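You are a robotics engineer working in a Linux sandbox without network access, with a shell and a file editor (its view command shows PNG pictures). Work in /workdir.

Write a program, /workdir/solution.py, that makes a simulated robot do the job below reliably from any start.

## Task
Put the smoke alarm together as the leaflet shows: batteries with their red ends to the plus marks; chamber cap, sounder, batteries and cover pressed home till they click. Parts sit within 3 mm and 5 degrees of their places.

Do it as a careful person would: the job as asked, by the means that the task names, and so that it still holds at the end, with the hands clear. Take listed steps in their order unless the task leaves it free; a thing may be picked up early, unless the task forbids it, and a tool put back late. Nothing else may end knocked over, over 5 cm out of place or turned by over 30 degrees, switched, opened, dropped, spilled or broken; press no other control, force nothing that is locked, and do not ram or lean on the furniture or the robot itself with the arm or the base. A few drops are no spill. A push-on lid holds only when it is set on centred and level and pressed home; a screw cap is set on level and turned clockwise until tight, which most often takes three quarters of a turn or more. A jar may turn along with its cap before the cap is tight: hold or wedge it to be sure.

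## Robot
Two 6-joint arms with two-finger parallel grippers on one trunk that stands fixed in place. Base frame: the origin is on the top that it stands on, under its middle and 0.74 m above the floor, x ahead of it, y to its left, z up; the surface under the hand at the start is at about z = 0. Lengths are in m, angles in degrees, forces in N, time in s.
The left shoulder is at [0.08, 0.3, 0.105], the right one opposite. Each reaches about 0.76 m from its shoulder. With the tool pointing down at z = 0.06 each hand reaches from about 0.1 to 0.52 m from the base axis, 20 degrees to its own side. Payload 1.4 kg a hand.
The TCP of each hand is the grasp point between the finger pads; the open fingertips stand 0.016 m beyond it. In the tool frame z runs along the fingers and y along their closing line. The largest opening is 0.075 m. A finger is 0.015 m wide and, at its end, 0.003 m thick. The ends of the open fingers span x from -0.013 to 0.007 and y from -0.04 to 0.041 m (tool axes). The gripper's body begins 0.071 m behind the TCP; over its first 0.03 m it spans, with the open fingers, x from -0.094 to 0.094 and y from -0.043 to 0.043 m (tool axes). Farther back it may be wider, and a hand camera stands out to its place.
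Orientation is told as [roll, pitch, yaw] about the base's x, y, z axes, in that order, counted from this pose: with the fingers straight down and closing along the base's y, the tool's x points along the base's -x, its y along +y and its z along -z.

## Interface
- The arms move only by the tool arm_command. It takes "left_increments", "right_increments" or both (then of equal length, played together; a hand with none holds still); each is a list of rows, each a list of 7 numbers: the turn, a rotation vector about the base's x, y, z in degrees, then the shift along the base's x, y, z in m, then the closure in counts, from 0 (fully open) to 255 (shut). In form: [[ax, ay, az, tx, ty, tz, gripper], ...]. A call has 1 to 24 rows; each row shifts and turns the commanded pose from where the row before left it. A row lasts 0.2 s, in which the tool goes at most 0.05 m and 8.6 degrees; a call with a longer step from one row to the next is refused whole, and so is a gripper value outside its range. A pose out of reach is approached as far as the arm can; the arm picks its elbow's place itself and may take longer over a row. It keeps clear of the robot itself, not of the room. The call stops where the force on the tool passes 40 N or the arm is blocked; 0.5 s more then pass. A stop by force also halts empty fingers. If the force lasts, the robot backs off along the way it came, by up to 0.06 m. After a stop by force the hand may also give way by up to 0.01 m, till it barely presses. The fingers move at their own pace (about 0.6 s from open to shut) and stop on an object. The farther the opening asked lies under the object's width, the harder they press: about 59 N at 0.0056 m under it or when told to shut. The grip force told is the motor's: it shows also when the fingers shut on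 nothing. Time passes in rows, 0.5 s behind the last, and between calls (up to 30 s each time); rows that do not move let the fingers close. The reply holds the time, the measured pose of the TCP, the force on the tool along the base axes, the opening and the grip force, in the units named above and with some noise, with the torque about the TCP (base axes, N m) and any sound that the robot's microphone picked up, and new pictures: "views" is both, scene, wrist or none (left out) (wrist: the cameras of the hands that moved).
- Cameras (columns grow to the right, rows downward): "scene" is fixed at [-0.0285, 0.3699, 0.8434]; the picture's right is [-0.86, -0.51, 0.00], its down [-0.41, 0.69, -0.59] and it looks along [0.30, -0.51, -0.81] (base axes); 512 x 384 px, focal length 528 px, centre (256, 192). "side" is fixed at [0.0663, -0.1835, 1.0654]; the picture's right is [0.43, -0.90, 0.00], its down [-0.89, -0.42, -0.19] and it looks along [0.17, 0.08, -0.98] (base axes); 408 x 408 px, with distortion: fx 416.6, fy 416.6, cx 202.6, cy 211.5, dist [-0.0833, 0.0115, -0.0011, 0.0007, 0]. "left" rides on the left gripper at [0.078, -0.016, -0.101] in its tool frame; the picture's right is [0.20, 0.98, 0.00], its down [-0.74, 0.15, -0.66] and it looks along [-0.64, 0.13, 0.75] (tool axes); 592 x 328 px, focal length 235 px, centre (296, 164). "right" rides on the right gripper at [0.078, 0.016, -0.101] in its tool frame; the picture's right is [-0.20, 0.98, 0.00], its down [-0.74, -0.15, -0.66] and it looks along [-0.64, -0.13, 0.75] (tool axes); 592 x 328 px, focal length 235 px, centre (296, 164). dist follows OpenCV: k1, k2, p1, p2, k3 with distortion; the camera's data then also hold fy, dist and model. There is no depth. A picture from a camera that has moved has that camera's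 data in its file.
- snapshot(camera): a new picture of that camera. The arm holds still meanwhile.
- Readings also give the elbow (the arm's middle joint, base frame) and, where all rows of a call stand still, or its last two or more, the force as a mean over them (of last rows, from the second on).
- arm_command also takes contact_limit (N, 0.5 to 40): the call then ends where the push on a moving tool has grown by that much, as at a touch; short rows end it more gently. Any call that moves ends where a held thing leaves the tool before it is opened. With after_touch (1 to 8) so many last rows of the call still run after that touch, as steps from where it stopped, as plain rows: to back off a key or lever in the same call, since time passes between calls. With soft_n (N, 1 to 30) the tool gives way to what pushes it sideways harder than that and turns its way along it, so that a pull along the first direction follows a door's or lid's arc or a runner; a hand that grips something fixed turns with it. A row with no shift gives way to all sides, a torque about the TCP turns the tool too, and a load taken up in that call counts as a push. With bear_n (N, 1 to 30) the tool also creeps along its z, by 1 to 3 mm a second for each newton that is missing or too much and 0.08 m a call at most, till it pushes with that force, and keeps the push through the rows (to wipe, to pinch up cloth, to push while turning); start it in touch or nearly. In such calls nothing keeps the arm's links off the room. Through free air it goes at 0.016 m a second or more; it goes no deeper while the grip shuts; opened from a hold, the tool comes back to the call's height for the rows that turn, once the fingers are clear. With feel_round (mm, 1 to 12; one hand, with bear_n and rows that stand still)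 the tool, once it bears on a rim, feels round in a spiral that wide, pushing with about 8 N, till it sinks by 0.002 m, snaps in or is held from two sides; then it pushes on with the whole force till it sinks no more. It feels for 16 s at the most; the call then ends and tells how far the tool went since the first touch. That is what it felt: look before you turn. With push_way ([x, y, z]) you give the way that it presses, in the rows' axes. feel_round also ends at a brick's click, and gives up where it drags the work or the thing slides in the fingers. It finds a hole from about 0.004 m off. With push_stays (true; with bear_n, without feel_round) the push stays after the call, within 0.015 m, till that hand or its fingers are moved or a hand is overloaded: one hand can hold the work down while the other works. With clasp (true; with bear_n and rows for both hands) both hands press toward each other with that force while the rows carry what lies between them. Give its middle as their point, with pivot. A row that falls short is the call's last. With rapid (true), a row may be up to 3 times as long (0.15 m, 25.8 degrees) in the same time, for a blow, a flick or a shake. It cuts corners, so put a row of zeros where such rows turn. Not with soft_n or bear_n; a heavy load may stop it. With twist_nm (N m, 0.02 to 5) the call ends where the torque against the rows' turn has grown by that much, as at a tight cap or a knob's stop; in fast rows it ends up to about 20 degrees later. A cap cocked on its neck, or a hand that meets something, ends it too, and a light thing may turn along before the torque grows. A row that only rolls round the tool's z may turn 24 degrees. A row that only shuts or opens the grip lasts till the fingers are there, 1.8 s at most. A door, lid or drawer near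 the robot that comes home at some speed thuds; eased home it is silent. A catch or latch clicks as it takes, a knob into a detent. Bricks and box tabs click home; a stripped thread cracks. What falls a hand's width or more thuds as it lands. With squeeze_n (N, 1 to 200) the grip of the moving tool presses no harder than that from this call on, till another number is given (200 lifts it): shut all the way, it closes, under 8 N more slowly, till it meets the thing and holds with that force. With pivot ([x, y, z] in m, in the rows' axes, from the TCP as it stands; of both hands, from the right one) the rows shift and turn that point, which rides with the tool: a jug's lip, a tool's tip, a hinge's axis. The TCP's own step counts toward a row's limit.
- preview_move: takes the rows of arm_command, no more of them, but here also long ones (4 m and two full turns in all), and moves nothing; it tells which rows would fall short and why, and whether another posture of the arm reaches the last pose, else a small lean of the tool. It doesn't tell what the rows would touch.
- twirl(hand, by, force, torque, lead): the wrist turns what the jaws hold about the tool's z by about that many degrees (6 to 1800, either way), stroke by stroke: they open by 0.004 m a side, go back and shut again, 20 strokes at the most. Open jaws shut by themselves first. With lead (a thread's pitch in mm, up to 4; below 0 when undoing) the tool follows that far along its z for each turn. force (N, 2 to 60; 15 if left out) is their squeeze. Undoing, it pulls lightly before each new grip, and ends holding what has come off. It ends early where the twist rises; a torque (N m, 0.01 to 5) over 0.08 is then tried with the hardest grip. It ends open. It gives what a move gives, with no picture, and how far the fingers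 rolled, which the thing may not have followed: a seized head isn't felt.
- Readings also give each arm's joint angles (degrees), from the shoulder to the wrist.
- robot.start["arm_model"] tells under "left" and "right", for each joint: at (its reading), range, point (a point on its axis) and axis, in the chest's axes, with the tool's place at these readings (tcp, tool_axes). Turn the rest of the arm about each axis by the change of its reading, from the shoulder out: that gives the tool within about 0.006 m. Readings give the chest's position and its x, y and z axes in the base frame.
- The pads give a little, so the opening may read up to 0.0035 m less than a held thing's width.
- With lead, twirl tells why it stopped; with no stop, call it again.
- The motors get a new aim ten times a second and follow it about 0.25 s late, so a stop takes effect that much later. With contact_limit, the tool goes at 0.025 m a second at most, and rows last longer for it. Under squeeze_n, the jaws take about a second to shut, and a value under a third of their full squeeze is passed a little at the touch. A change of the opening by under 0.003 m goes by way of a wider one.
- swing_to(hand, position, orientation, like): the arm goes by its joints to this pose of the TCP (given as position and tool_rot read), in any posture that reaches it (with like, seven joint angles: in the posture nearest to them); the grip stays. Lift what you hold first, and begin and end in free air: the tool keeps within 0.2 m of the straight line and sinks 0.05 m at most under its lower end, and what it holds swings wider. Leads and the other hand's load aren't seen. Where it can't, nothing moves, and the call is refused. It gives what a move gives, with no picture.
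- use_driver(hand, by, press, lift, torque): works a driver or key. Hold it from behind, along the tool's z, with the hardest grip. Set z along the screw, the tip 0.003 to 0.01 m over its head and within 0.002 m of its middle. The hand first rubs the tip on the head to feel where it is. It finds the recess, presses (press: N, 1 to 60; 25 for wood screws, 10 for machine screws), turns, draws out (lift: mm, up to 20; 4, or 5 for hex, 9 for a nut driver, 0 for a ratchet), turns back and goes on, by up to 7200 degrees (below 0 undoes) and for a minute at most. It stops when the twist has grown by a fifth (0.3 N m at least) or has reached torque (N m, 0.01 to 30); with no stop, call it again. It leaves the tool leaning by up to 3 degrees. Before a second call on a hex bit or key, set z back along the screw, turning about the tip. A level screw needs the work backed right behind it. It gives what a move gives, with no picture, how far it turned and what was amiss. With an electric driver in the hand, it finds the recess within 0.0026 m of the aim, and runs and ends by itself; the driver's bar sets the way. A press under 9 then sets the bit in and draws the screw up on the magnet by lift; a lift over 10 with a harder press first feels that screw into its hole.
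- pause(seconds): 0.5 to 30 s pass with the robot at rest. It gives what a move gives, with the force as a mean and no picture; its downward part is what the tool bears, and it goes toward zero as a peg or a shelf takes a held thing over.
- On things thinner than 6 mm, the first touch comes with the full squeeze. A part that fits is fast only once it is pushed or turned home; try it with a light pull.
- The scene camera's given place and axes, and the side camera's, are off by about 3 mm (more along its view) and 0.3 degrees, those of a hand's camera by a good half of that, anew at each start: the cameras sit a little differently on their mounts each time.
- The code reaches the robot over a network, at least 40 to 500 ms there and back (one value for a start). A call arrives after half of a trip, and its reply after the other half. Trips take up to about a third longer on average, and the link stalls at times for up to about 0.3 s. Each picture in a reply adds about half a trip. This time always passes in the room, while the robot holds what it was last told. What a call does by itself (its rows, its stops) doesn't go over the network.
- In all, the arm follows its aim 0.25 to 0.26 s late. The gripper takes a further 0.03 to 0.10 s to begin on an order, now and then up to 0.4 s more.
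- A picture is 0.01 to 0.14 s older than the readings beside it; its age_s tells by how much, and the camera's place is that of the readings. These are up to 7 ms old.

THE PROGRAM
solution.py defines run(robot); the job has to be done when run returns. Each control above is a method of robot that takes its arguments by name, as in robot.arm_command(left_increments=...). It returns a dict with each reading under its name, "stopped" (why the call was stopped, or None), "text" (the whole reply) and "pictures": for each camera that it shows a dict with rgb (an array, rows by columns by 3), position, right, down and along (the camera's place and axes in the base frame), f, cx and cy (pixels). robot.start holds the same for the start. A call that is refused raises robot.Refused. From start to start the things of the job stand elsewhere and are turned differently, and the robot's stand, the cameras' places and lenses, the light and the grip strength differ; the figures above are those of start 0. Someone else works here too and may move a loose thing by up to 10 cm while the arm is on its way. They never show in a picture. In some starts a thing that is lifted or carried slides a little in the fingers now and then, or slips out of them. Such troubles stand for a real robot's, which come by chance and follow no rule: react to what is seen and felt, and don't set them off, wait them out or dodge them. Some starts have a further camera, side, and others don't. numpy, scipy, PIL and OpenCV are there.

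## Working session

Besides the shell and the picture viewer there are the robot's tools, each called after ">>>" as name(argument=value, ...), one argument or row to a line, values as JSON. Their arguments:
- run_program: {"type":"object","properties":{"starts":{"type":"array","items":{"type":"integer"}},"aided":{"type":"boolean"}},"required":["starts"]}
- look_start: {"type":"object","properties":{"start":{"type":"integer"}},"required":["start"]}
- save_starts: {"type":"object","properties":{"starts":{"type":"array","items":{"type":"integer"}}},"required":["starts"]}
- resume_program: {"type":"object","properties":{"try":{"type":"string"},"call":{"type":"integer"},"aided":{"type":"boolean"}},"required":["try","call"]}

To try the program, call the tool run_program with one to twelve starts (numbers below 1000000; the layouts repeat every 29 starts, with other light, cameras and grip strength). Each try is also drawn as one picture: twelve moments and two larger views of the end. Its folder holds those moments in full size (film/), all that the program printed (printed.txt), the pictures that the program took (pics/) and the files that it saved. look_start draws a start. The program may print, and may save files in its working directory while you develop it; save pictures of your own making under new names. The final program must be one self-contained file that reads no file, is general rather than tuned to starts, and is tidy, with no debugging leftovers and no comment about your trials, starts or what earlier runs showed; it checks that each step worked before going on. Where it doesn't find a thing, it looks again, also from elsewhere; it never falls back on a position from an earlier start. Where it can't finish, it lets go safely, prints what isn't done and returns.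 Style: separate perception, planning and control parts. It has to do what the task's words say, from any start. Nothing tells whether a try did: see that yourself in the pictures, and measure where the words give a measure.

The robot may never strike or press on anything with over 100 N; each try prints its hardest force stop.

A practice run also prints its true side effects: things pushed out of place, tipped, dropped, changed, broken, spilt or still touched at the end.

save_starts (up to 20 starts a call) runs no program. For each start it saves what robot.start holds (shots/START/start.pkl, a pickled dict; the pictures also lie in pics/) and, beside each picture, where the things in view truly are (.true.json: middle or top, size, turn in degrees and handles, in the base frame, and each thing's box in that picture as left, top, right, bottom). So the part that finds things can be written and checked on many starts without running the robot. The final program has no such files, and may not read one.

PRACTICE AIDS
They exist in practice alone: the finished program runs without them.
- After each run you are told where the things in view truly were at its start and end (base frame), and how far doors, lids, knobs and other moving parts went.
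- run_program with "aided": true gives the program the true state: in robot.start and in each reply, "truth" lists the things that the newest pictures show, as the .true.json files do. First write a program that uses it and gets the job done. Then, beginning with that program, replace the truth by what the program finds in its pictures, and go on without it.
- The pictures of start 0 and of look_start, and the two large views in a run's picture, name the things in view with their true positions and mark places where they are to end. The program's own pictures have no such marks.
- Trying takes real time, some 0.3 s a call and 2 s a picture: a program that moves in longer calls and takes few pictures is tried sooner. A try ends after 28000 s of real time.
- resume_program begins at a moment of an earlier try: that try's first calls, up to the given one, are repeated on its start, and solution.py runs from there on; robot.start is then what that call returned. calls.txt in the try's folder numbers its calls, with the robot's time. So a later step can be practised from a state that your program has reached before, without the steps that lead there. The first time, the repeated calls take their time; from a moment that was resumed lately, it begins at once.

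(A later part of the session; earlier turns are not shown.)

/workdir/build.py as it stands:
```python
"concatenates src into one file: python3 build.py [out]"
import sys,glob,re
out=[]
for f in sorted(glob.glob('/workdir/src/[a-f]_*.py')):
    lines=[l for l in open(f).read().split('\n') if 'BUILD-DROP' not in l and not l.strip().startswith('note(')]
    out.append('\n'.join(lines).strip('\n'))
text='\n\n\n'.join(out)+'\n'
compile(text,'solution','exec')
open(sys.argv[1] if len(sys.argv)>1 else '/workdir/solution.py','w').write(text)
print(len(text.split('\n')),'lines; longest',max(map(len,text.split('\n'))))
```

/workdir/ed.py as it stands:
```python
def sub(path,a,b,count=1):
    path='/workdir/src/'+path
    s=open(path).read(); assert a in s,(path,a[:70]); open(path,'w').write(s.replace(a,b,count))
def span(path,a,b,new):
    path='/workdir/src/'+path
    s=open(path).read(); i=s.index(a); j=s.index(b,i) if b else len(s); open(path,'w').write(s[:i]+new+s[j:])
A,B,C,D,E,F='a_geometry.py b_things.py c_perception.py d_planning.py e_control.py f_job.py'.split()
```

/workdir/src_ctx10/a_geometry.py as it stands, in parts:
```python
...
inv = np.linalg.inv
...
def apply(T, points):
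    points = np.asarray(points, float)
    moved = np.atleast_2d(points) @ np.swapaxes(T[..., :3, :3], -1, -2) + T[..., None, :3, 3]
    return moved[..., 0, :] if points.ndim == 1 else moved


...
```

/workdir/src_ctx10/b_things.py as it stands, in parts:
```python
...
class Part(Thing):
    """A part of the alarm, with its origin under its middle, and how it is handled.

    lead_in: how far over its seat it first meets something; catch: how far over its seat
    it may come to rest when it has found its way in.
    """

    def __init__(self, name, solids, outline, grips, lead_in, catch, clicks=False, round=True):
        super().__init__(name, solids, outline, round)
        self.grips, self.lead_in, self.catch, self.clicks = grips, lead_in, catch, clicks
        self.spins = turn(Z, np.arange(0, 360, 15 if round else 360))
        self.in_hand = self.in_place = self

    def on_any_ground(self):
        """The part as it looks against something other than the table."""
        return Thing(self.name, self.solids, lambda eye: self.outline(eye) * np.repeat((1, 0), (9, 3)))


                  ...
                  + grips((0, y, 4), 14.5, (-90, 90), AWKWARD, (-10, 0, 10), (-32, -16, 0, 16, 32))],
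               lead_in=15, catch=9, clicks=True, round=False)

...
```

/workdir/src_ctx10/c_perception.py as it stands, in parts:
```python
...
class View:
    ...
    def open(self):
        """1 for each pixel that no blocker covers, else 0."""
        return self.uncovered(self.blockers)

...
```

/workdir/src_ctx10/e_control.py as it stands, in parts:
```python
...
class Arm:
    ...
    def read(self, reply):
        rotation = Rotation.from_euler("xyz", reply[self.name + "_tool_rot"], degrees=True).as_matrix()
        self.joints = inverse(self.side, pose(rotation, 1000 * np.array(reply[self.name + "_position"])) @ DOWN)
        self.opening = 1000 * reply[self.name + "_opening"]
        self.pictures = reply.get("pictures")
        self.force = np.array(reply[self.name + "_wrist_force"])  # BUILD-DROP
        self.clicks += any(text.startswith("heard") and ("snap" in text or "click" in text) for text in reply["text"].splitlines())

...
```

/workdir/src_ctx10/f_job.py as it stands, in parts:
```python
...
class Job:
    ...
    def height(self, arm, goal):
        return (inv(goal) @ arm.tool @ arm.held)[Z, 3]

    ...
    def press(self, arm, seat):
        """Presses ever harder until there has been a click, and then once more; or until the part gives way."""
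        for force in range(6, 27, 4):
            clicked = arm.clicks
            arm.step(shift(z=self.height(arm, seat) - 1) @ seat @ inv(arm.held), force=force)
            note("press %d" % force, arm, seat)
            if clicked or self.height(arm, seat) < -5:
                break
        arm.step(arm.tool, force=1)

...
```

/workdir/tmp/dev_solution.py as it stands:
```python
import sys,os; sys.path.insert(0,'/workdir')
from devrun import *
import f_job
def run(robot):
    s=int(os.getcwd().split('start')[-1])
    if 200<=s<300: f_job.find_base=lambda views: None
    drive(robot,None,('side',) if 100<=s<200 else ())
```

```bash
cd /workdir && sed -n 152,245p runs/037_start343/dev.txt | cut -c1-420; cat devrun.py
```

```text
255 t=443 cpu=59 PLAN right battery final from [  86. -147.   -0.] to [44.  1. 30.] merit 10.7 open 38 tips [0.  0.  2.5] cost 3.0
259 stock hover battery:5/0(t0.9,d4) battery:2/0(t0.8,d4) cover:1128(t0.5,d22) rest:7(t0.5,d8) leaflet:6
259 look battery [-0.11  0.53  1.49 -0.01 -0.02 -0.65] 0.96 
261 look battery [-0.47 -0.61  1.12  0.04  0.08  0.06] 0.89 
263 look battery [-0.35 -0.25  0.74  0.04  0.1  -0.05] 0.94 
267  hold [ 0.41 -0.27 -0.23 -0.    0.32 -0.14] 0.92 at [ 2.08 -0.24 16.79] open 13.1 true [  85.1 -152.6   22. ] yaw -22.0 tilt 2
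270  hold [ 0.29  0.19 -0.29  0.11  1.64 -0.75] 0.85 at [ 2.38 -0.05 16.5 ] open 13.1 true [47.4 -3.5 57. ] yaw -90.0 tilt 4
270  bearings [ 2.17  0.15 -0.8   0.01  0.67  0.13]
272  hold [-0.22  0.04  0.03  0.01  0.75 -0.7 ] 0.74 at [ 2.16 -0.01 16.54] open 13.1 true [44.4 -1.5 53. ] yaw -91.0 tilt 3
272  bearings [-0.12  0.55 -0.14 -0.02  0.06  0.15]
275    lower [-0.4  -0.84 12.61 -0.32  0.06  0.2 ] F [-1.1 -0.4  0.6]
276    lower [-0.23  0.78 10.11 -0.32 -0.04  0.49] F [-0.6  0.1  1.2]
277    lower [ 0.62  0.36  7.81 -0.21 -0.44  0.44] F [1.1 0.3 1.1]
278    lower [ 1.01 -0.12  6.73 -0.12 -0.44  0.24] F [-1.6 -1.7  2.7]
279    lower [ 0.15  1.01  6.03 -0.22 -0.34  0.56] F [-0.9 -1.3  2.7]
280    lower [ 0.3   0.58  5.76 -0.02 -0.14  0.37] F [-0.1 -2.4  5. ]
281    lower [ 0.23  0.4   5.34 -0.22 -0.24  0.27] F [-0.6 -0.8  4.8]
282  hold [-0.66 -0.    0.8  -0.09  1.35  0.07] 0.74 at [ 1.5  -0.01 17.34] open 13.1 true [44.4 -0.5 42. ] yaw -91.0 tilt 3
282  bearings [ 0.27  0.12  1.1   0.18 -0.17 -0.08]
   ! 283 arm_command None ['heard: snap']
283    press 6 [-0.28 -0.81  1.73 -0.42  0.25 -0.1 ] F [-2.5 -1.3  4.9]
284    press 10 [-0.08 -0.51  1.22 -0.32 -0.15 -0.13] F [ 2.  -1.2  9.4]
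286  hold [-1.5   0.11  0.13  0.    0.5  -0.41] 0.53 at [-0.    0.09 17.47] open 13.1 true [44.4 -0.5 39. ] yaw -91.0 tilt 5
286  bearings [-0.14 -0.13 -0.18 -0.03 -0.02 -0.09]
286    seated [ 0.33 -0.04  1.93 -0.04 -0.26 -0.24] F [-0.9 -1.8  0. ]
289  bearings [-0.83  0.7  -0.8  -0.23  0.23  0.23]
289 look battery [-0.17 -0.98  0.61 -0.22 -0.01 -0.88] 0.68 true [44.4 -0.5 39. ] yaw -91.0 tilt 4
checkpoint 289
===== battery
289 t=499 cpu=64 PLAN right battery final from [  32. -212.   -0.] to [-44.   1.  30.] merit 15.8 open 38 tips [0.  0.  2.5] cost 0.0
293 stock hover battery:3/0(t0.9,d4) cover:1128(t0.5,d22) rest:2(t0.8,d4) leaflet:6
293 look battery [ 0.23  2.24  3.65 -0.49  0.    0.21] 0.89 
296 look battery [-0.49  0.5  -0.07 -0.39  0.    0.06] 0.87 
298 look battery [-0.04 -0.7  -0.76 -0.28  0.    0.09] 0.93 
305  hold [-0.22 -0.46  0.01 -0.   -0.44 -0.03] 0.86 at [ 2.81 -0.47 19.8 ] open 13.3 true [  32.9 -207.4   25. ] yaw 90.0 tilt 4
309  hold [-0.02  0.13  0.02  0.   -0.16 -0.33] 0.90 at [ 2.79 -0.33 19.82] open 13.3 true [-42.6   0.8  62. ] yaw -91.0 tilt 3
309  bearings [-0.67  0.31 -0.37  0.04 -1.03 -0.36]
311  hold [-0.11 -0.1   0.12 -0.   -0.11  0.02] 0.84 at [ 2.68 -0.43 19.93] open 13.3 true [-44.6  -0.2  54. ] yaw -90.0 tilt 4
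311  bearings [-0.62  0.99  0.18 -0.09 -0.15  0.15]
315    lower [ 0.49  0.93 15.4   0.2  -0.06  0.11] F [ 0.5 -0.1  1.6]
316    lower [-0.44 -0.95 11.72 -0.51  0.12  0.2 ] F [1.6 0.1 0.9]
317    lower [ 1.02  0.37 10.77 -0.1  -0.07  0.11] F [1.2 0.4 0.5]
318    lower [ 1.2   0.75  9.15  0.   -0.26  0.11] F [1.1 1.7 0.2]
319    lower [ 0.43  1.28  6.64  0.1  -0.26  0.21] F [1.5 1.7 1. ]
320    lower [ 1.07  0.15  5.89 -0.   -0.17 -0.09] F [-0.7 -0.1  3.7]
321    lower [ 0.09  1.12  5.96 -0.01 -0.17  0.11] F [1.8 2.4 5.4]
322    lower [ 0.64  0.72  5.29 -0.01 -0.07 -0.09] F [-0.7 -0.6  4.2]
323  hold [-0.29  0.08  0.28  0.   -0.24 -0.3 ] 0.84 at [ 2.39 -0.34 20.22] open 13.3 true [-43.6  -0.2  42. ] yaw -90.0 tilt 4
323  bearings [-0.07 -0.6   0.1   0.   -0.03 -0.01]
   ! 324 arm_command None ['heard: snap']
324    press 6 [-0.52  0.37  0.81 -0.08  0.59  0.18] F [-0.6 -1.4  4.5]
325    press 10 [-0.86  0.92  0.19 -0.08  0.5   0.38] F [-0.4 -0.2  8.6]
327  hold [-0.1  -0.02  0.16 -0.   -0.08 -0.08] 0.88 at [ 2.3  -0.36 20.38] open 13.3 true [-43.6  -0.2  37. ] yaw -90.0 tilt 5
327  bearings [ 0.38  0.69 -0.06 -0.06  0.01 -0.02]
327    seated [-0.13  0.59  0.51 -0.17  0.61  0.24] F [-1.6 -3.  -0.8]
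330  bearings [-0.15  0.08 -0.53  0.2   0.05  0.09]
330 look battery [ 0.15  0.1   1.34  0.05  0.   -0.41] 0.71 true [-43.6  -0.2  37. ] yaw -90.0 tilt 5
TRUE board[ 0. -1. 43.] y-90 t0 z[30. 56.]; screen[  0. -33.  42.] y165 t0 z[37. 47.]; plunger[ 0. -1. 58.] y45 t0 z[36. 79.]; cap[  0. -33.  53.] y-162 t0 z[47. 59.]; sounder[ 1. 31. 40.] y61 t0 z[32. 48.]; battery[44. -0. 39.] y-91 t4 z[29. 48.]; battery[-44.  -0.  37.] y-90 t5 z[29. 46.];
checkpoint 331
===== cover
331 Setback: the cover seems to be out of reach 
333 t=567 cpu=71 PLAN right cover final from [-130. -427.   -0.] to [ 0.  0. 22.] merit 21.7 open 75 tips [ 0.  0. 42.] cost 0.0
338 stock hover cover:2(t0.5,d22) rest:2(t0.8,d4) leaflet:?
338 look cover [-1.63  1.39  8.05 -1.66 -0.1   0.  ] 0.87 
340 look cover [ 1.14  0.51 -0.14 -0.44  0.01 -0.  ] 0.88 
342 look cover [-0.91 -0.82 -0.28 -0.14 -0.07  0.  ] 0.82 
347  hold [-0.12 -0.6  -0.74  0.12 -0.1  -0.  ] 0.83 at [ 2.89 -0.73 56.32] open 52.9 true [-131.7 -424.    43. ] yaw -9.0 tilt 0
351  hold [ 0.08  0.06 -0.06 -0.04  0.1   0.  ] 0.90 at [ 2.97 -0.68 56.26] open 52.9 true [  5.4   0.6 120. ] yaw 111.0 tilt 4
351  bearings [ 0.82 -4.07 -0.17  0.75  0.28 -0.17]
353  hold [-0.01 -0.01 -0.03  0.01  0.01 -0.  ] 0.96 at [ 2.96 -0.69 56.23] open 52.9 true [ 0.4  1.6 60. ] yaw 111.0 tilt 1
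353  bearings [ 0.49  1.08  0.14 -0.27 -0.03  0.02]
357    lower [ 0.54 -0.35 11.53 -0.23 -0.21  0.03] F [3.6 2.3 0.2]
358    lower [-0.59  1.52 10.32  0.46  0.22 -0.07] F [ 1.2  1.9 -0.5]
359    lower [ 0.76 -0.17  6.16 -0.13 -0.03  0.33] F [-2.1 -1.3 -0.2]
360    lower [ 0.25 -0.    4.56 -0.13 -0.03  0.13] F [ 1.5  0.6 -0.4]
361    lower [ 0.67  0.64  2.74 -0.14 -0.25  0.13] F [1.8 2.1 1.4]
   ! 362 arm_command None ['heard: snap']
362    lower [ 0.77 -0.51  1.85 -0.09 -0.16  0.13] F [2.6 1.7 1.6]
363    lower [ 0.19  0.31  1.35 -0.04 -0.07  0.23] F [ 1.3 -0.2  4.3]
364    lower [ 0.15  0.22  1.36 -0.13 -0.03  0.33] F [-2.1 -3.9  2.5]
365  hold [-0.6   0.04  0.01 -0.06 -0.78 -0.  ] 0.95 at [ 2.36 -0.65 56.24] open 52.9 true [ 0.4 -0.4 49. ] yaw 112.0 tilt 0
365  bearings [ 0.23 -0.44  0.44 -0.19  0.25 -0.03]
366    press 6 [ 0.43 -0.23  1.35  0.31  0.15  0.09] F [-4.  -2.8  5.3]
368  hold [-0.22 -0.02  0.04 -0.   -0.27 -0.  ] 0.95 at [ 2.13 -0.66 56.28] open 52.9 true [ 0.4 -0.4 49. ] yaw 112.0 tilt 0
368  bearings [-0.37  1.25 -0.13 -0.04 -0.16  0.22]
368    seated [ 0.4   0.2   1.79  0.41 -0.09  0.3 ] F [-3.9 -2.7 -0.9]
371  bearings [-0.46  0.73 -0.76 -0.01  0.06 -0.09]
371 look cover [ 0.27  0.34  1.63  0.18 -0.11 -0.  ] 1.00 true [ 0.4 -0.4 49. ] yaw 112.0 tilt 0
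DONE
TRUE board[ 1. -1. 43.] y-90 t0 z[30. 56.]; screen[  1. -33.  42.] y164 t0 z[37. 47.]; plunger[ 1. -1. 58.] y44 t0 z[36. 79.]; cap[  1. -33.  53.] y-162 t0 z[47. 59.]; sounder[ 2. 31. 40.] y61 t0 z[32. 48.]; battery[44. -0. 39.] y-91 t4 z[29. 48.]; battery[-44.  -0.  37.] y-90 t5 z[29. 46.]; cover[ 0. -0. 49.] y112 t0 z[22. 77.];
END calls 374 t 637.3 cpu 75.953489895
"dev: logging proxy + truth helpers (truth is used for logging only)"
import sys;sys.path.insert(0,'/workdir/src');sys.path.insert(0,'/workdir')
from dv import *
from f_job import *
import traceback
LOG=[]
TXT=open('dev.txt','w')
def say(*a): print(*a,file=TXT,flush=True)
class Proxy:
    def __init__(s,r,drop=()):
        s.r=r;s.start=dict(r.start);s.Refused=r.Refused;s.last=r.start;s.n=0;s.truth=r.start.get('truth');s.t=0
        s.start['pictures']={k:v for k,v in (r.start.get('pictures') or {}).items() if k not in drop}
    def __getattr__(s,name):
        def f(**k):
            s.n+=1
            d=getattr(s.r,name)(**k);s.t=d.get('t',s.t)
            if d.get('truth'): s.truth=d['truth']
            ex=[l for l in d['text'].split('\n') if l.strip() and not l.startswith(('left_','right_','chest','t:','stops so far')) and 'joints allow' not in l]
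            if name!='snapshot' and (ex or d['stopped']) and not d['text'].startswith('every'): say('   !',s.n,name,d.get('stopped'),ex)
            return d
        return f
def dump(): pickle.dump(LOG,open('log.pkl','wb'))
import notes
ALL=dict(NAMES);ALL['battery rest']=BATTERY_REST
def hook(R,job):
    def near(th,T):
        c=[t for t in (R.truth or []) if ALL.get(t['name']) is th]
        return min(c,key=lambda t:norm(1000*np.array(t['centre'])-T[:3,3])) if c else None
    def tr(th,T):
        t=near(th,T)
        return 'true %s yaw %s tilt %s'%(apply(inv(job.bench.base),1000*np.array(t['centre'])).round(1),t['yaw'],t['tilt']) if t else ''
    def stock():
        o=[]
        for it in job.bench.items:
            if it.fitted: continue
            nm=it.thing.name.split()[-1]
            if it.T is None: o.append(nm+':None');continue
            t=near(it.thing,it.T)
            e='%d'%norm(1000*np.array(t['centre'][:2])-it.T[:2,3]) if t else '?'
            if t and not it.thing.round and it.thing is not BATTERY_REST: e+='/%d'%wrapped(t['yaw']+90-heading(it.T[:3,0]))
            o.append('%s:%s(t%.1f,d%.0f)'%(nm,e,it.trust,it.doubt))
        t=[t for t in (R.truth or []) if t['name']=='leaflet']
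        L=job.bench.leaflet
        o.append('leaflet:'+('None' if L is None else '%d'%norm(1000*np.array(t[0]['centre'][:2])-L[:2,3]) if t else '?'))
        return ' '.join(o)
    def keep(tag,name,v,T,**k): LOG.append(dict(tag=tag,name=name,pic=v.picture,C=v.T,blockers=[(s.corners.astype(np.float32),s.planes.astype(np.float32)) for s in v.blockers],T=T,n=R.n,base=job.bench.base,fitted=[(i.thing.name,i.T) for i in job.bench.fitted()],truth=R.truth,**k))
    def f(tag,*a):
        if tag=='look':
            it,v,T,sh=a;say(R.n,'look',it.thing.name,gap(it.T,T),'%.2f'%sh,tr(it.thing,T) if it.fitted else '');keep(tag,it.thing.name,v,T,guess=it.T,share=sh,seated=it.fitted)
        elif tag=='hold':
            arm,v,T,sh=a;say(R.n,' hold',gap(arm.held,T),'%.2f'%sh,'at',T[:3,3],'open %.1f'%arm.opening,tr(arm.item.thing,arm.tool@T));keep(tag,arm.item.thing.name,v,T,guess=arm.held,mount=arm.mount,opening=arm.opening,share=sh)
        elif tag=='bearings':
            arm,v,C=a;say(R.n,' bearings',None if C is None else gap(arm.tool,C@inv(arm.mount)));keep(tag,arm.item and arm.item.thing.name,v,C)
        elif tag=='stock':
            say(R.n,'stock',a[0],stock())
            for v in a[1:]: keep('stock',a[0],v,None)
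        elif tag=='barred':
            if a[0]: say(R.n,'barred',a[0])
        elif tag=='plan':
            p=a[0];B=inv(job.bench.base);say(R.n,'t=%.0f cpu=%.0f'%(R.t,time.process_time()),'PLAN',p.arm.name,p.item.thing.name,'final' if p.final else 'RELAY','from',apply(B,p.start[:3,3]).round(),'to',apply(B,p.goal[:3,3]).round(),'merit %.1f open %d tips'%(p.merit,p.opening),p.grip.tips,'cost',p.grip.cost)
        elif len(a)==2 and isinstance(a[0],Arm):
            arm,goal=a;B=inv(job.bench.base);P=B@arm.tool@arm.held;G=B@goal;say(R.n,'  ',tag,gap(G,P),'F',arm.force)
        else: say(R.n,tag,*a)
    notes.HOOK[0]=f
import b_things,io
THINGS={k:v for k,v in vars(b_things).items() if isinstance(v,Thing)}
def checkpoint(job,R,extra=None):
    class P(pickle.Pickler):
        def persistent_id(s,o):
            if o is R: return 'R'
            if isinstance(o,Thing): return next((k for k,v in THINGS.items() if v is o),None)
    for a in job.bench.arms: a.pictures=None
    P(open(f'state_{R.n}.pkl','wb')).dump((job,extra,list(R.start['pictures'])));say('checkpoint',R.n)
def restore(path,R):
    class U(pickle.Unpickler):
        def persistent_load(s,k): return R if k=='R' else THINGS[k]
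    job,extra,cams=U(open('/workdir/runs/'+path,'rb')).load()
    R.n=int(path.split('_')[-1][:-4]);R.start['pictures']=dict.fromkeys(cams);return job,extra
def report(job,R):
    t=R.snapshot(camera='scene').get('truth') or []
    say('TRUE',*['%s%s y%d t%d z%s;'%(x['name'].split()[-1],apply(inv(job.bench.base),1000*np.array(x['centre'])).round(),x['yaw'],x['tilt'],np.round(1000*np.array(x['foot_top_z']))) for x in t if x['name'] in NAMES and norm(1000*np.array(x['centre'])[:2]-job.bench.base[:2,3])<80])
def drive(robot,resume=None,drop=()):
    R=Proxy(robot,drop);job=None
    try:
        if resume: job,k0=restore(resume,R);hook(R,job)
        else: job=Job(R);hook(R,job);k0=0;job.prepare()
        for k,st in list(enumerate(STEPS))[k0:]:
            k==7 and report(job,R);checkpoint(job,R,k);say('=====',st[0].name);job.install(*st)
        say('DONE')
    except Exception: say(traceback.format_exc());print('FAILED',traceback.format_exc().splitlines()[-1])
    try: job.finish();report(job,R);say('END calls',R.n,'t',R.t,'cpu',time.process_time())
    except Exception: say(traceback.format_exc())
    finally: dump()
```

```bash
cd /workdir && grep -H "look battery.*true" runs/03[1-8]_start*/dev.txt | sed 's/runs\///; s/\/dev.txt//' | awk '{print $1, $(NF-7), $(NF-6), $(NF-5), $(NF-4), $(NF-3),$(NF-2),$(NF-1),$NF}' | grep -v "tilt 0$" | head -100
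```

```text
031_start325:242 [44.1 -0.4 38. ] yaw -90.0 tilt 4
031_start325:280 [-43.9 -0.6 37. ] yaw -90.0 tilt 7
032_start328:330 [45.7 -0.2 37. ] yaw -91.0 tilt 8
032_start328:401 [-42.3 0.1 38. ] yaw -90.0 tilt 86
032_start331:228 [44.7 -1.3 37. ] yaw -90.0 tilt 1
032_start331:266 [-43.3 -1.2 37. ] yaw -90.0 tilt 1
032_start332:301 [44.3 -1. 37. ] yaw -90.0 tilt 1
032_start332:364 [-43.7 -1.3 37. ] yaw -91.0 tilt 7
032_start333:218 [43.7 -0.3 37. ] yaw -90.0 tilt 1
032_start333:254 [-44.3 -0. 38. ] yaw -89.0 tilt 8
032_start334:295 [42.3 -0.8 37. ] yaw -90.0 tilt 1
032_start334:361 [-45.7 -1.4 37. ] yaw -91.0 tilt 10
032_start335:268 [43.9 -1.3 37. ] yaw -90.0 tilt 3
032_start335:302 [-44.1 -1.2 37. ] yaw -91.0 tilt 3
032_start336:276 [44.3 -0.4 37. ] yaw -91.0 tilt 2
032_start336:336 [-43.7 -0.5 37. ] yaw -91.0 tilt 10
032_start337:315 [46. 0.9 37. ] yaw -91.0 tilt 3
032_start337:375 [-42. 1.8 37. ] yaw -90.0 tilt 12
032_start338:286 [45.8 -0.7 37. ] yaw -90.0 tilt 6
032_start338:323 [-42.2 0.9 37. ] yaw -90.0 tilt 1
032_start339:203 [43.5 0.4 38. ] yaw -89.0 tilt 3
032_start339:240 [-44.5 1.2 37. ] yaw -90.0 tilt 1
032_start340:343 [44.4 -0.6 37. ] yaw -91.0 tilt 1
032_start340:405 [-43.6 -0.9 37. ] yaw -91.0 tilt 8
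032_start341:238 [43.3 -1.2 37. ] yaw -90.0 tilt 1
032_start341:275 [-44.7 -1.1 37. ] yaw -90.0 tilt 2
033_start145:284 [44.5 1.6 37. ] yaw -45.0 tilt 6
033_start145:326 [-43.9 0.6 37. ] yaw -46.0 tilt 1
033_start146:270 [44.3 -0.4 37. ] yaw -90.0 tilt 1
033_start146:332 [-43.7 -0.4 37. ] yaw -91.0 tilt 11
033_start147:296 [44.6 -0.4 37. ] yaw -90.0 tilt 10
033_start147:330 [-43.4 0.3 37. ] yaw -90.0 tilt 1
033_start148:328 [-44.5 -1.4 37. ] yaw -91.0 tilt 9
033_start149:235 [43.9 0.5 37. ] yaw -90.0 tilt 2
033_start149:271 [-44. -1.1 37. ] yaw -91.0 tilt 1
033_start150:241 [43.3 -0.1 37. ] yaw -89.0 tilt 1
033_start150:306 [-44.7 -0.2 37. ] yaw -91.0 tilt 9
033_start342:292 [43.6 -1.4 38. ] yaw -90.0 tilt 4
033_start342:332 [-44.4 -1.2 37. ] yaw -90.0 tilt 4
033_start343:429 [44.5 -0.2 37. ] yaw -90.0 tilt 168
033_start343:519 [-43.5 -0.1 37. ] yaw -90.0 tilt 59
033_start344:256 [44.6 -0.1 38. ] yaw -89.0 tilt 3
033_start344:294 [-43.4 0.8 37. ] yaw -91.0 tilt 1
033_start345:258 [42.9 0.3 38. ] yaw -89.0 tilt 8
033_start345:317 [-45.1 0.6 38. ] yaw -90.0 tilt 3
033_start346:279 [44.7 -0.6 38. ] yaw -91.0 tilt 3
033_start346:343 [-43.3 -0.2 37. ] yaw -90.0 tilt 8
033_start347:273 [44.9 0.2 37. ] yaw -90.0 tilt 1
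033_start347:311 [-43.1 0.3 38. ] yaw -90.0 tilt 5
037_start151:255 [44. -0.3 38. ] yaw -89.0 tilt 11
037_start151:297 [-44. -0.5 37. ] yaw -89.0 tilt 4
037_start152:294 [44.8 -0.1 37. ] yaw -90.0 tilt 10
037_start152:336 [-43.2 -1.2 37. ] yaw -90.0 tilt 10
037_start153:285 [44.6 0.1 37. ] yaw -91.0 tilt 1
037_start153:325 [-43.4 0.5 37. ] yaw -90.0 tilt 1
037_start154:325 [45.4 -0.2 37. ] yaw -90.0 tilt 2
037_start154:387 [-42.6 0.3 37. ] yaw -91.0 tilt 10
037_start155:217 [43.2 0.7 37. ] yaw -90.0 tilt 7
037_start155:254 [-44.8 1.2 37. ] yaw -90.0 tilt 3
037_start156:299 [43.7 -0.1 37. ] yaw -90.0 tilt 2
037_start156:342 [-44.3 0.2 37. ] yaw -90.0 tilt 58
037_start343:289 [44.4 -0.5 39. ] yaw -91.0 tilt 4
037_start343:330 [-43.6 -0.2 37. ] yaw -90.0 tilt 5
037_start348:260 [44.4 0.5 37. ] yaw -46.0 tilt 2
037_start348:304 [-44. -0.2 37. ] yaw -46.0 tilt 3
037_start349:278 [44.3 -0.5 37. ] yaw -90.0 tilt 3
037_start349:343 [-43.7 -0.2 37. ] yaw -91.0 tilt 8
037_start350:287 [44.8 -0.4 37. ] yaw -89.0 tilt 9
037_start350:324 [-43.2 0.1 37. ] yaw -91.0 tilt 2
038_start211:294 [44.8 -0.5 37. ] yaw -90.0 tilt 2
038_start211:331 [-43.2 0.1 37. ] yaw -90.0 tilt 6
038_start212:300 [45.3 -0.2 37. ] yaw -90.0 tilt 4
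038_start212:363 [-42.7 0.3 37. ] yaw -91.0 tilt 8
038_start213:222 [43.2 1.7 37. ] yaw -89.0 tilt 1
038_start213:260 [-44.8 1.6 37. ] yaw -90.0 tilt 3
038_start214:301 [43.8 1. 37. ] yaw -90.0 tilt 3
038_start214:336 [-44.2 0.7 38. ] yaw -90.0 tilt 2
038_start220:315 [44.3 -0.6 37. ] yaw -90.0 tilt 3
038_start220:385 [-43.7 -0.2 38. ] yaw -90.0 tilt 8
```

```bash
cd /workdir && sed -n 280,290p runs/037_start343/calls.txt | cut -c1-260; cat > solution.py <<'EOF'
import numpy as np
def show(tag,d):
    b=[t for t in d.get('truth') or [] if t['name']=='battery' and t['centre'][2]>0.03]
    print(tag,np.round(d['right_position'],4),d['right_wrist_force'],[(t['centre'],t['tilt'],t['foot_top_z']) for t in b],[l for l in d['text'].split('\n') if l.startswith('heard')])
def run(robot):
    show('start',robot.start)
    for k in range(8):
        d=robot.arm_command(right_increments=[[0,0,0,0,0,-0.004,255],[0,0,0,0,0,0,255],[0,0,0,0,0,0,255]],views='wrist')
        show(k,d)
    d=robot.arm_command(right_increments=[[0,0,0,0,0,0.008,255]]*5+[[0,0,0,0,0,0,255]],views='wrist')
    show('up',d)
    d=robot.arm_command(right_increments=[[0,0,0,0,0,0,180]]*4+[[0,0,0,0,0,0.01,180]]*3,views='wrist')
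    show('free',d)
EOF
```

```text
280 484.1 s arm_command
281 485.3 s arm_command
282 486.2 s arm_command
283 488.7 s arm_command
284 490.5 s arm_command
285 492.6 s arm_command
286 493.6 s arm_command
287 496.1 s arm_command
288 498.4 s arm_command
289 499.4 s arm_command
290 501.5 s arm_command
```

>>> resume_program(
  try="037_start343",
  call=284,
  aided=true,
)

```text
start 343: the program ran to its end; ended at 502 s after 10 calls; force stops 0; side effects: al cell0 is still touched; picture: runs/041_start343/film.png
truly, at the start (base frame, m): circuit board middle [0.227, 0.155, 0.013], turned -34.0 degrees; insect screen middle [0.398, 0.091, 0.005], turned 43.0 degrees; red test plunger middle [0.331, 0.16, 0.022], turned 16.0 degrees; chamber cap middle [0.418, 0.275, 0.006], turned -41.0 degrees; sounder middle [0.444, -0.017, 0.008], turned -58.0 degrees; blue battery middle [0.405, -0.239, 0.007], turned -23.0 degrees; blue battery middle [0.438, -0.163, 0.007], turned 38.0 degrees; alarm cover middle [0.19, -0.514, 0.027], turned -9.0 degrees; battery rest middle [0.265, -0.275, 0.006], turned -90.0 degrees; leaflet middle [0.598, -0.074, 0.133], turned -84.0 degrees
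truly, at the end (base frame, m): circuit board middle [0.32, -0.09, 0.043], turned -91.0 degrees; insect screen middle [0.319, -0.122, 0.042], turned 163.0 degrees; red test plunger middle [0.32, -0.09, 0.058], turned 40.0 degrees; chamber cap middle [0.319, -0.122, 0.053], turned -163.0 degrees; sounder middle [0.32, -0.058, 0.04], turned 60.0 degrees; blue battery middle [0.364, -0.09, 0.038], turned -91.0 degrees; blue battery middle [0.355, -0.297, 0.007], turned 90.0 degrees; alarm cover middle [0.19, -0.514, 0.027], turned -9.0 degrees; battery rest middle [0.265, -0.275, 0.006], turned -90.0 degrees; leaflet middle [0.598, -0.074, 0.133], turned -84.0 degrees
start [ 0.3621 -0.0874  0.0487] [2.3, 0.1, 9.5] [] ['heard: snap']
0 [ 0.3623 -0.0873  0.0483] [2.4, 0.7, 12.0] [] []
1 [ 0.3622 -0.0873  0.0471] [1.8, -1.3, 13.8] [] []
2 [ 0.3623 -0.0872  0.0462] [0.0, -2.0, 14.5] [] []
3 [ 0.3623 -0.0872  0.0456] [0.6, -1.7, 17.8] [] []
4 [ 0.3623 -0.0871  0.0453] [-0.3, -2.4, 19.2] [] []
5 [ 0.3623 -0.0871  0.0451] [-0.9, -2.7, 20.9] [] []
6 [ 0.3623 -0.0871  0.0447] [-1.7, -2.9, 23.6] [] []
7 [ 0.3619 -0.0869  0.0441] [-1.3, -4.1, 24.9] [] []
up [ 0.3608 -0.0883  0.0466] [-3.0, -1.0, 2.2] [] []
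free [ 0.3549 -0.0972  0.0617] [-0.1, 0.0, -1.1] [] []
```

```bash
cd /workdir && sed -i "s/t\['name'\]=='battery'/'blue' in t['name']/" solution.py && sed -i "s/print(tag,/print(tag,b[:1] if tag==0 else '',/" solution.py && cat solution.py | head -6
```

```text
import numpy as np
def show(tag,d):
    b=[t for t in d.get('truth') or [] if 'blue' in t['name'] and t['centre'][2]>0.03]
    print(tag,b[:1] if tag==0 else '',np.round(d['right_position'],4),d['right_wrist_force'],[(t['centre'],t['tilt'],t['foot_top_z']) for t in b],[l for l in d['text'].split('\n') if l.startswith('heard')])
def run(robot):
    show('start',robot.start)
```

>>> resume_program(
  try="037_start343",
  call=284,
  aided=true,
)

```text
start 343: the program ran to its end; ended at 502 s after 10 calls; force stops 0; side effects: al cell0 is still touched; picture: runs/042_start343/film.png
truly, at the start (base frame, m): circuit board middle [0.227, 0.155, 0.013], turned -34.0 degrees; insect screen middle [0.398, 0.091, 0.005], turned 43.0 degrees; red test plunger middle [0.331, 0.16, 0.022], turned 16.0 degrees; chamber cap middle [0.418, 0.275, 0.006], turned -41.0 degrees; sounder middle [0.444, -0.017, 0.008], turned -58.0 degrees; blue battery middle [0.405, -0.239, 0.007], turned -23.0 degrees; blue battery middle [0.438, -0.163, 0.007], turned 38.0 degrees; alarm cover middle [0.19, -0.514, 0.027], turned -9.0 degrees; battery rest middle [0.265, -0.275, 0.006], turned -90.0 degrees; leaflet middle [0.598, -0.074, 0.133], turned -84.0 degrees
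truly, at the end (base frame, m): circuit board middle [0.319, -0.09, 0.043], turned -91.0 degrees; insect screen middle [0.319, -0.122, 0.042], turned 164.0 degrees; red test plunger middle [0.319, -0.09, 0.058], turned 45.0 degrees; chamber cap middle [0.319, -0.122, 0.053], turned -162.0 degrees; sounder middle [0.32, -0.058, 0.04], turned 61.0 degrees; blue battery middle [0.364, -0.09, 0.038], turned -91.0 degrees; blue battery middle [0.355, -0.297, 0.007], turned 90.0 degrees; alarm cover middle [0.19, -0.514, 0.027], turned -9.0 degrees; battery rest middle [0.265, -0.275, 0.006], turned -90.0 degrees; leaflet middle [0.598, -0.074, 0.133], turned -84.0 degrees
start  [ 0.3621 -0.0874  0.0487] [2.3, 0.1, 9.5] [([0.364, -0.09, 0.039], 7, [0.029, 0.049])] ['heard: snap']
0 [{'name': 'blue battery', 'centre': [0.364, -0.09, 0.039], 'size': [0.05, 0.014, 0.015], 'yaw': -91.0, 'tilt': 7, 'foot_top_z': [0.029, 0.048]}] [ 0.3623 -0.0873  0.0483] [2.4, 0.7, 12.0] [([0.364, -0.09, 0.039], 7, [0.029, 0.048])] []
1  [ 0.3622 -0.0873  0.0471] [1.8, -1.3, 13.8] [([0.364, -0.09, 0.038], 6, [0.029, 0.047])] []
2  [ 0.3623 -0.0872  0.0462] [0.0, -2.0, 14.5] [([0.364, -0.09, 0.037], 6, [0.029, 0.046])] []
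3  [ 0.3623 -0.0872  0.0456] [0.6, -1.7, 17.8] [([0.364, -0.09, 0.037], 5, [0.029, 0.045])] []
4  [ 0.3623 -0.0871  0.0453] [-0.3, -2.4, 19.2] [([0.364, -0.09, 0.037], 5, [0.029, 0.045])] []
5  [ 0.3623 -0.0871  0.0451] [-0.9, -2.7, 20.9] [([0.364, -0.09, 0.037], 5, [0.029, 0.045])] []
6  [ 0.3623 -0.0871  0.0447] [-1.7, -2.9, 23.6] [([0.364, -0.09, 0.037], 5, [0.029, 0.045])] []
7  [ 0.3619 -0.0869  0.0441] [-1.3, -4.1, 24.9] [([0.364, -0.09, 0.037], 5, [0.029, 0.045])] []
up  [ 0.3608 -0.0883  0.0466] [-3.0, -1.1, 2.1] [([0.364, -0.09, 0.037], 5, [0.029, 0.045])] []
free  [ 0.3553 -0.0973  0.0621] [-0.6, 0.0, -1.5] [([0.364, -0.09, 0.038], 22, [0.028, 0.048])] []
```

```bash
cd /workdir && python3 - <<'EOF'
from ed import *
sub(B,'''    lead_in: how far over its seat it first meets something; catch: how far over its seat
    it may come to rest when it has found its way in.
    """

    def __init__(self, name, solids, outline, grips, lead_in, catch, clicks=False, round=True):
        super().__init__(name, solids, outline, round)
        self.grips, self.lead_in, self.catch, self.clicks = grips, lead_in, catch, clicks
''','''    lead_in: how far over its seat it first meets something; catch: how far over its seat
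    it may come to rest when it has found its way in; bedding: the push that sets it level after its click.
    """

    def __init__(self, name, solids, outline, grips, lead_in, catch, clicks=False, bedding=0, round=True):
        super().__init__(name, solids, outline, round)
        self.grips, self.lead_in, self.catch, self.clicks, self.bedding = grips, lead_in, catch, clicks, bedding
''')
sub(B,'lead_in=15, catch=9, clicks=True, round=False)','lead_in=15, catch=9, clicks=True, bedding=18, round=False)')
sub(F,'''        """Presses ever harder until there has been a click, and then once more; or until the part gives way."""''',
'''        """Presses ever harder until the part has clicked and has then been bedded down, or until it gives way."""''')
sub(F,'''            if clicked or self.height(arm, seat) < -5:''','''            if (clicked and force >= arm.item.thing.bedding) or self.height(arm, seat) < -5:''')
s=open('/workdir/devrun.py').read()
s=s.replace("""return 'true %s yaw %s tilt %s'%(apply(inv(job.bench.base),1000*np.array(t['centre'])).round(1),t['yaw'],t['tilt']) if t else ''""","""return 'true %s yaw %s tilt %s span %s'%(apply(inv(job.bench.base),1000*np.array(t['centre'])).round(1),t['yaw'],t['tilt'],np.round(1000*np.array(t['foot_top_z']))) if t else ''""")
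open('/workdir/devrun.py','w').write(s)
EOF
python3 build.py tmp/built_v4.py && cp tmp/dev_solution.py solution.py
```

```text
2027 lines; longest 131
```

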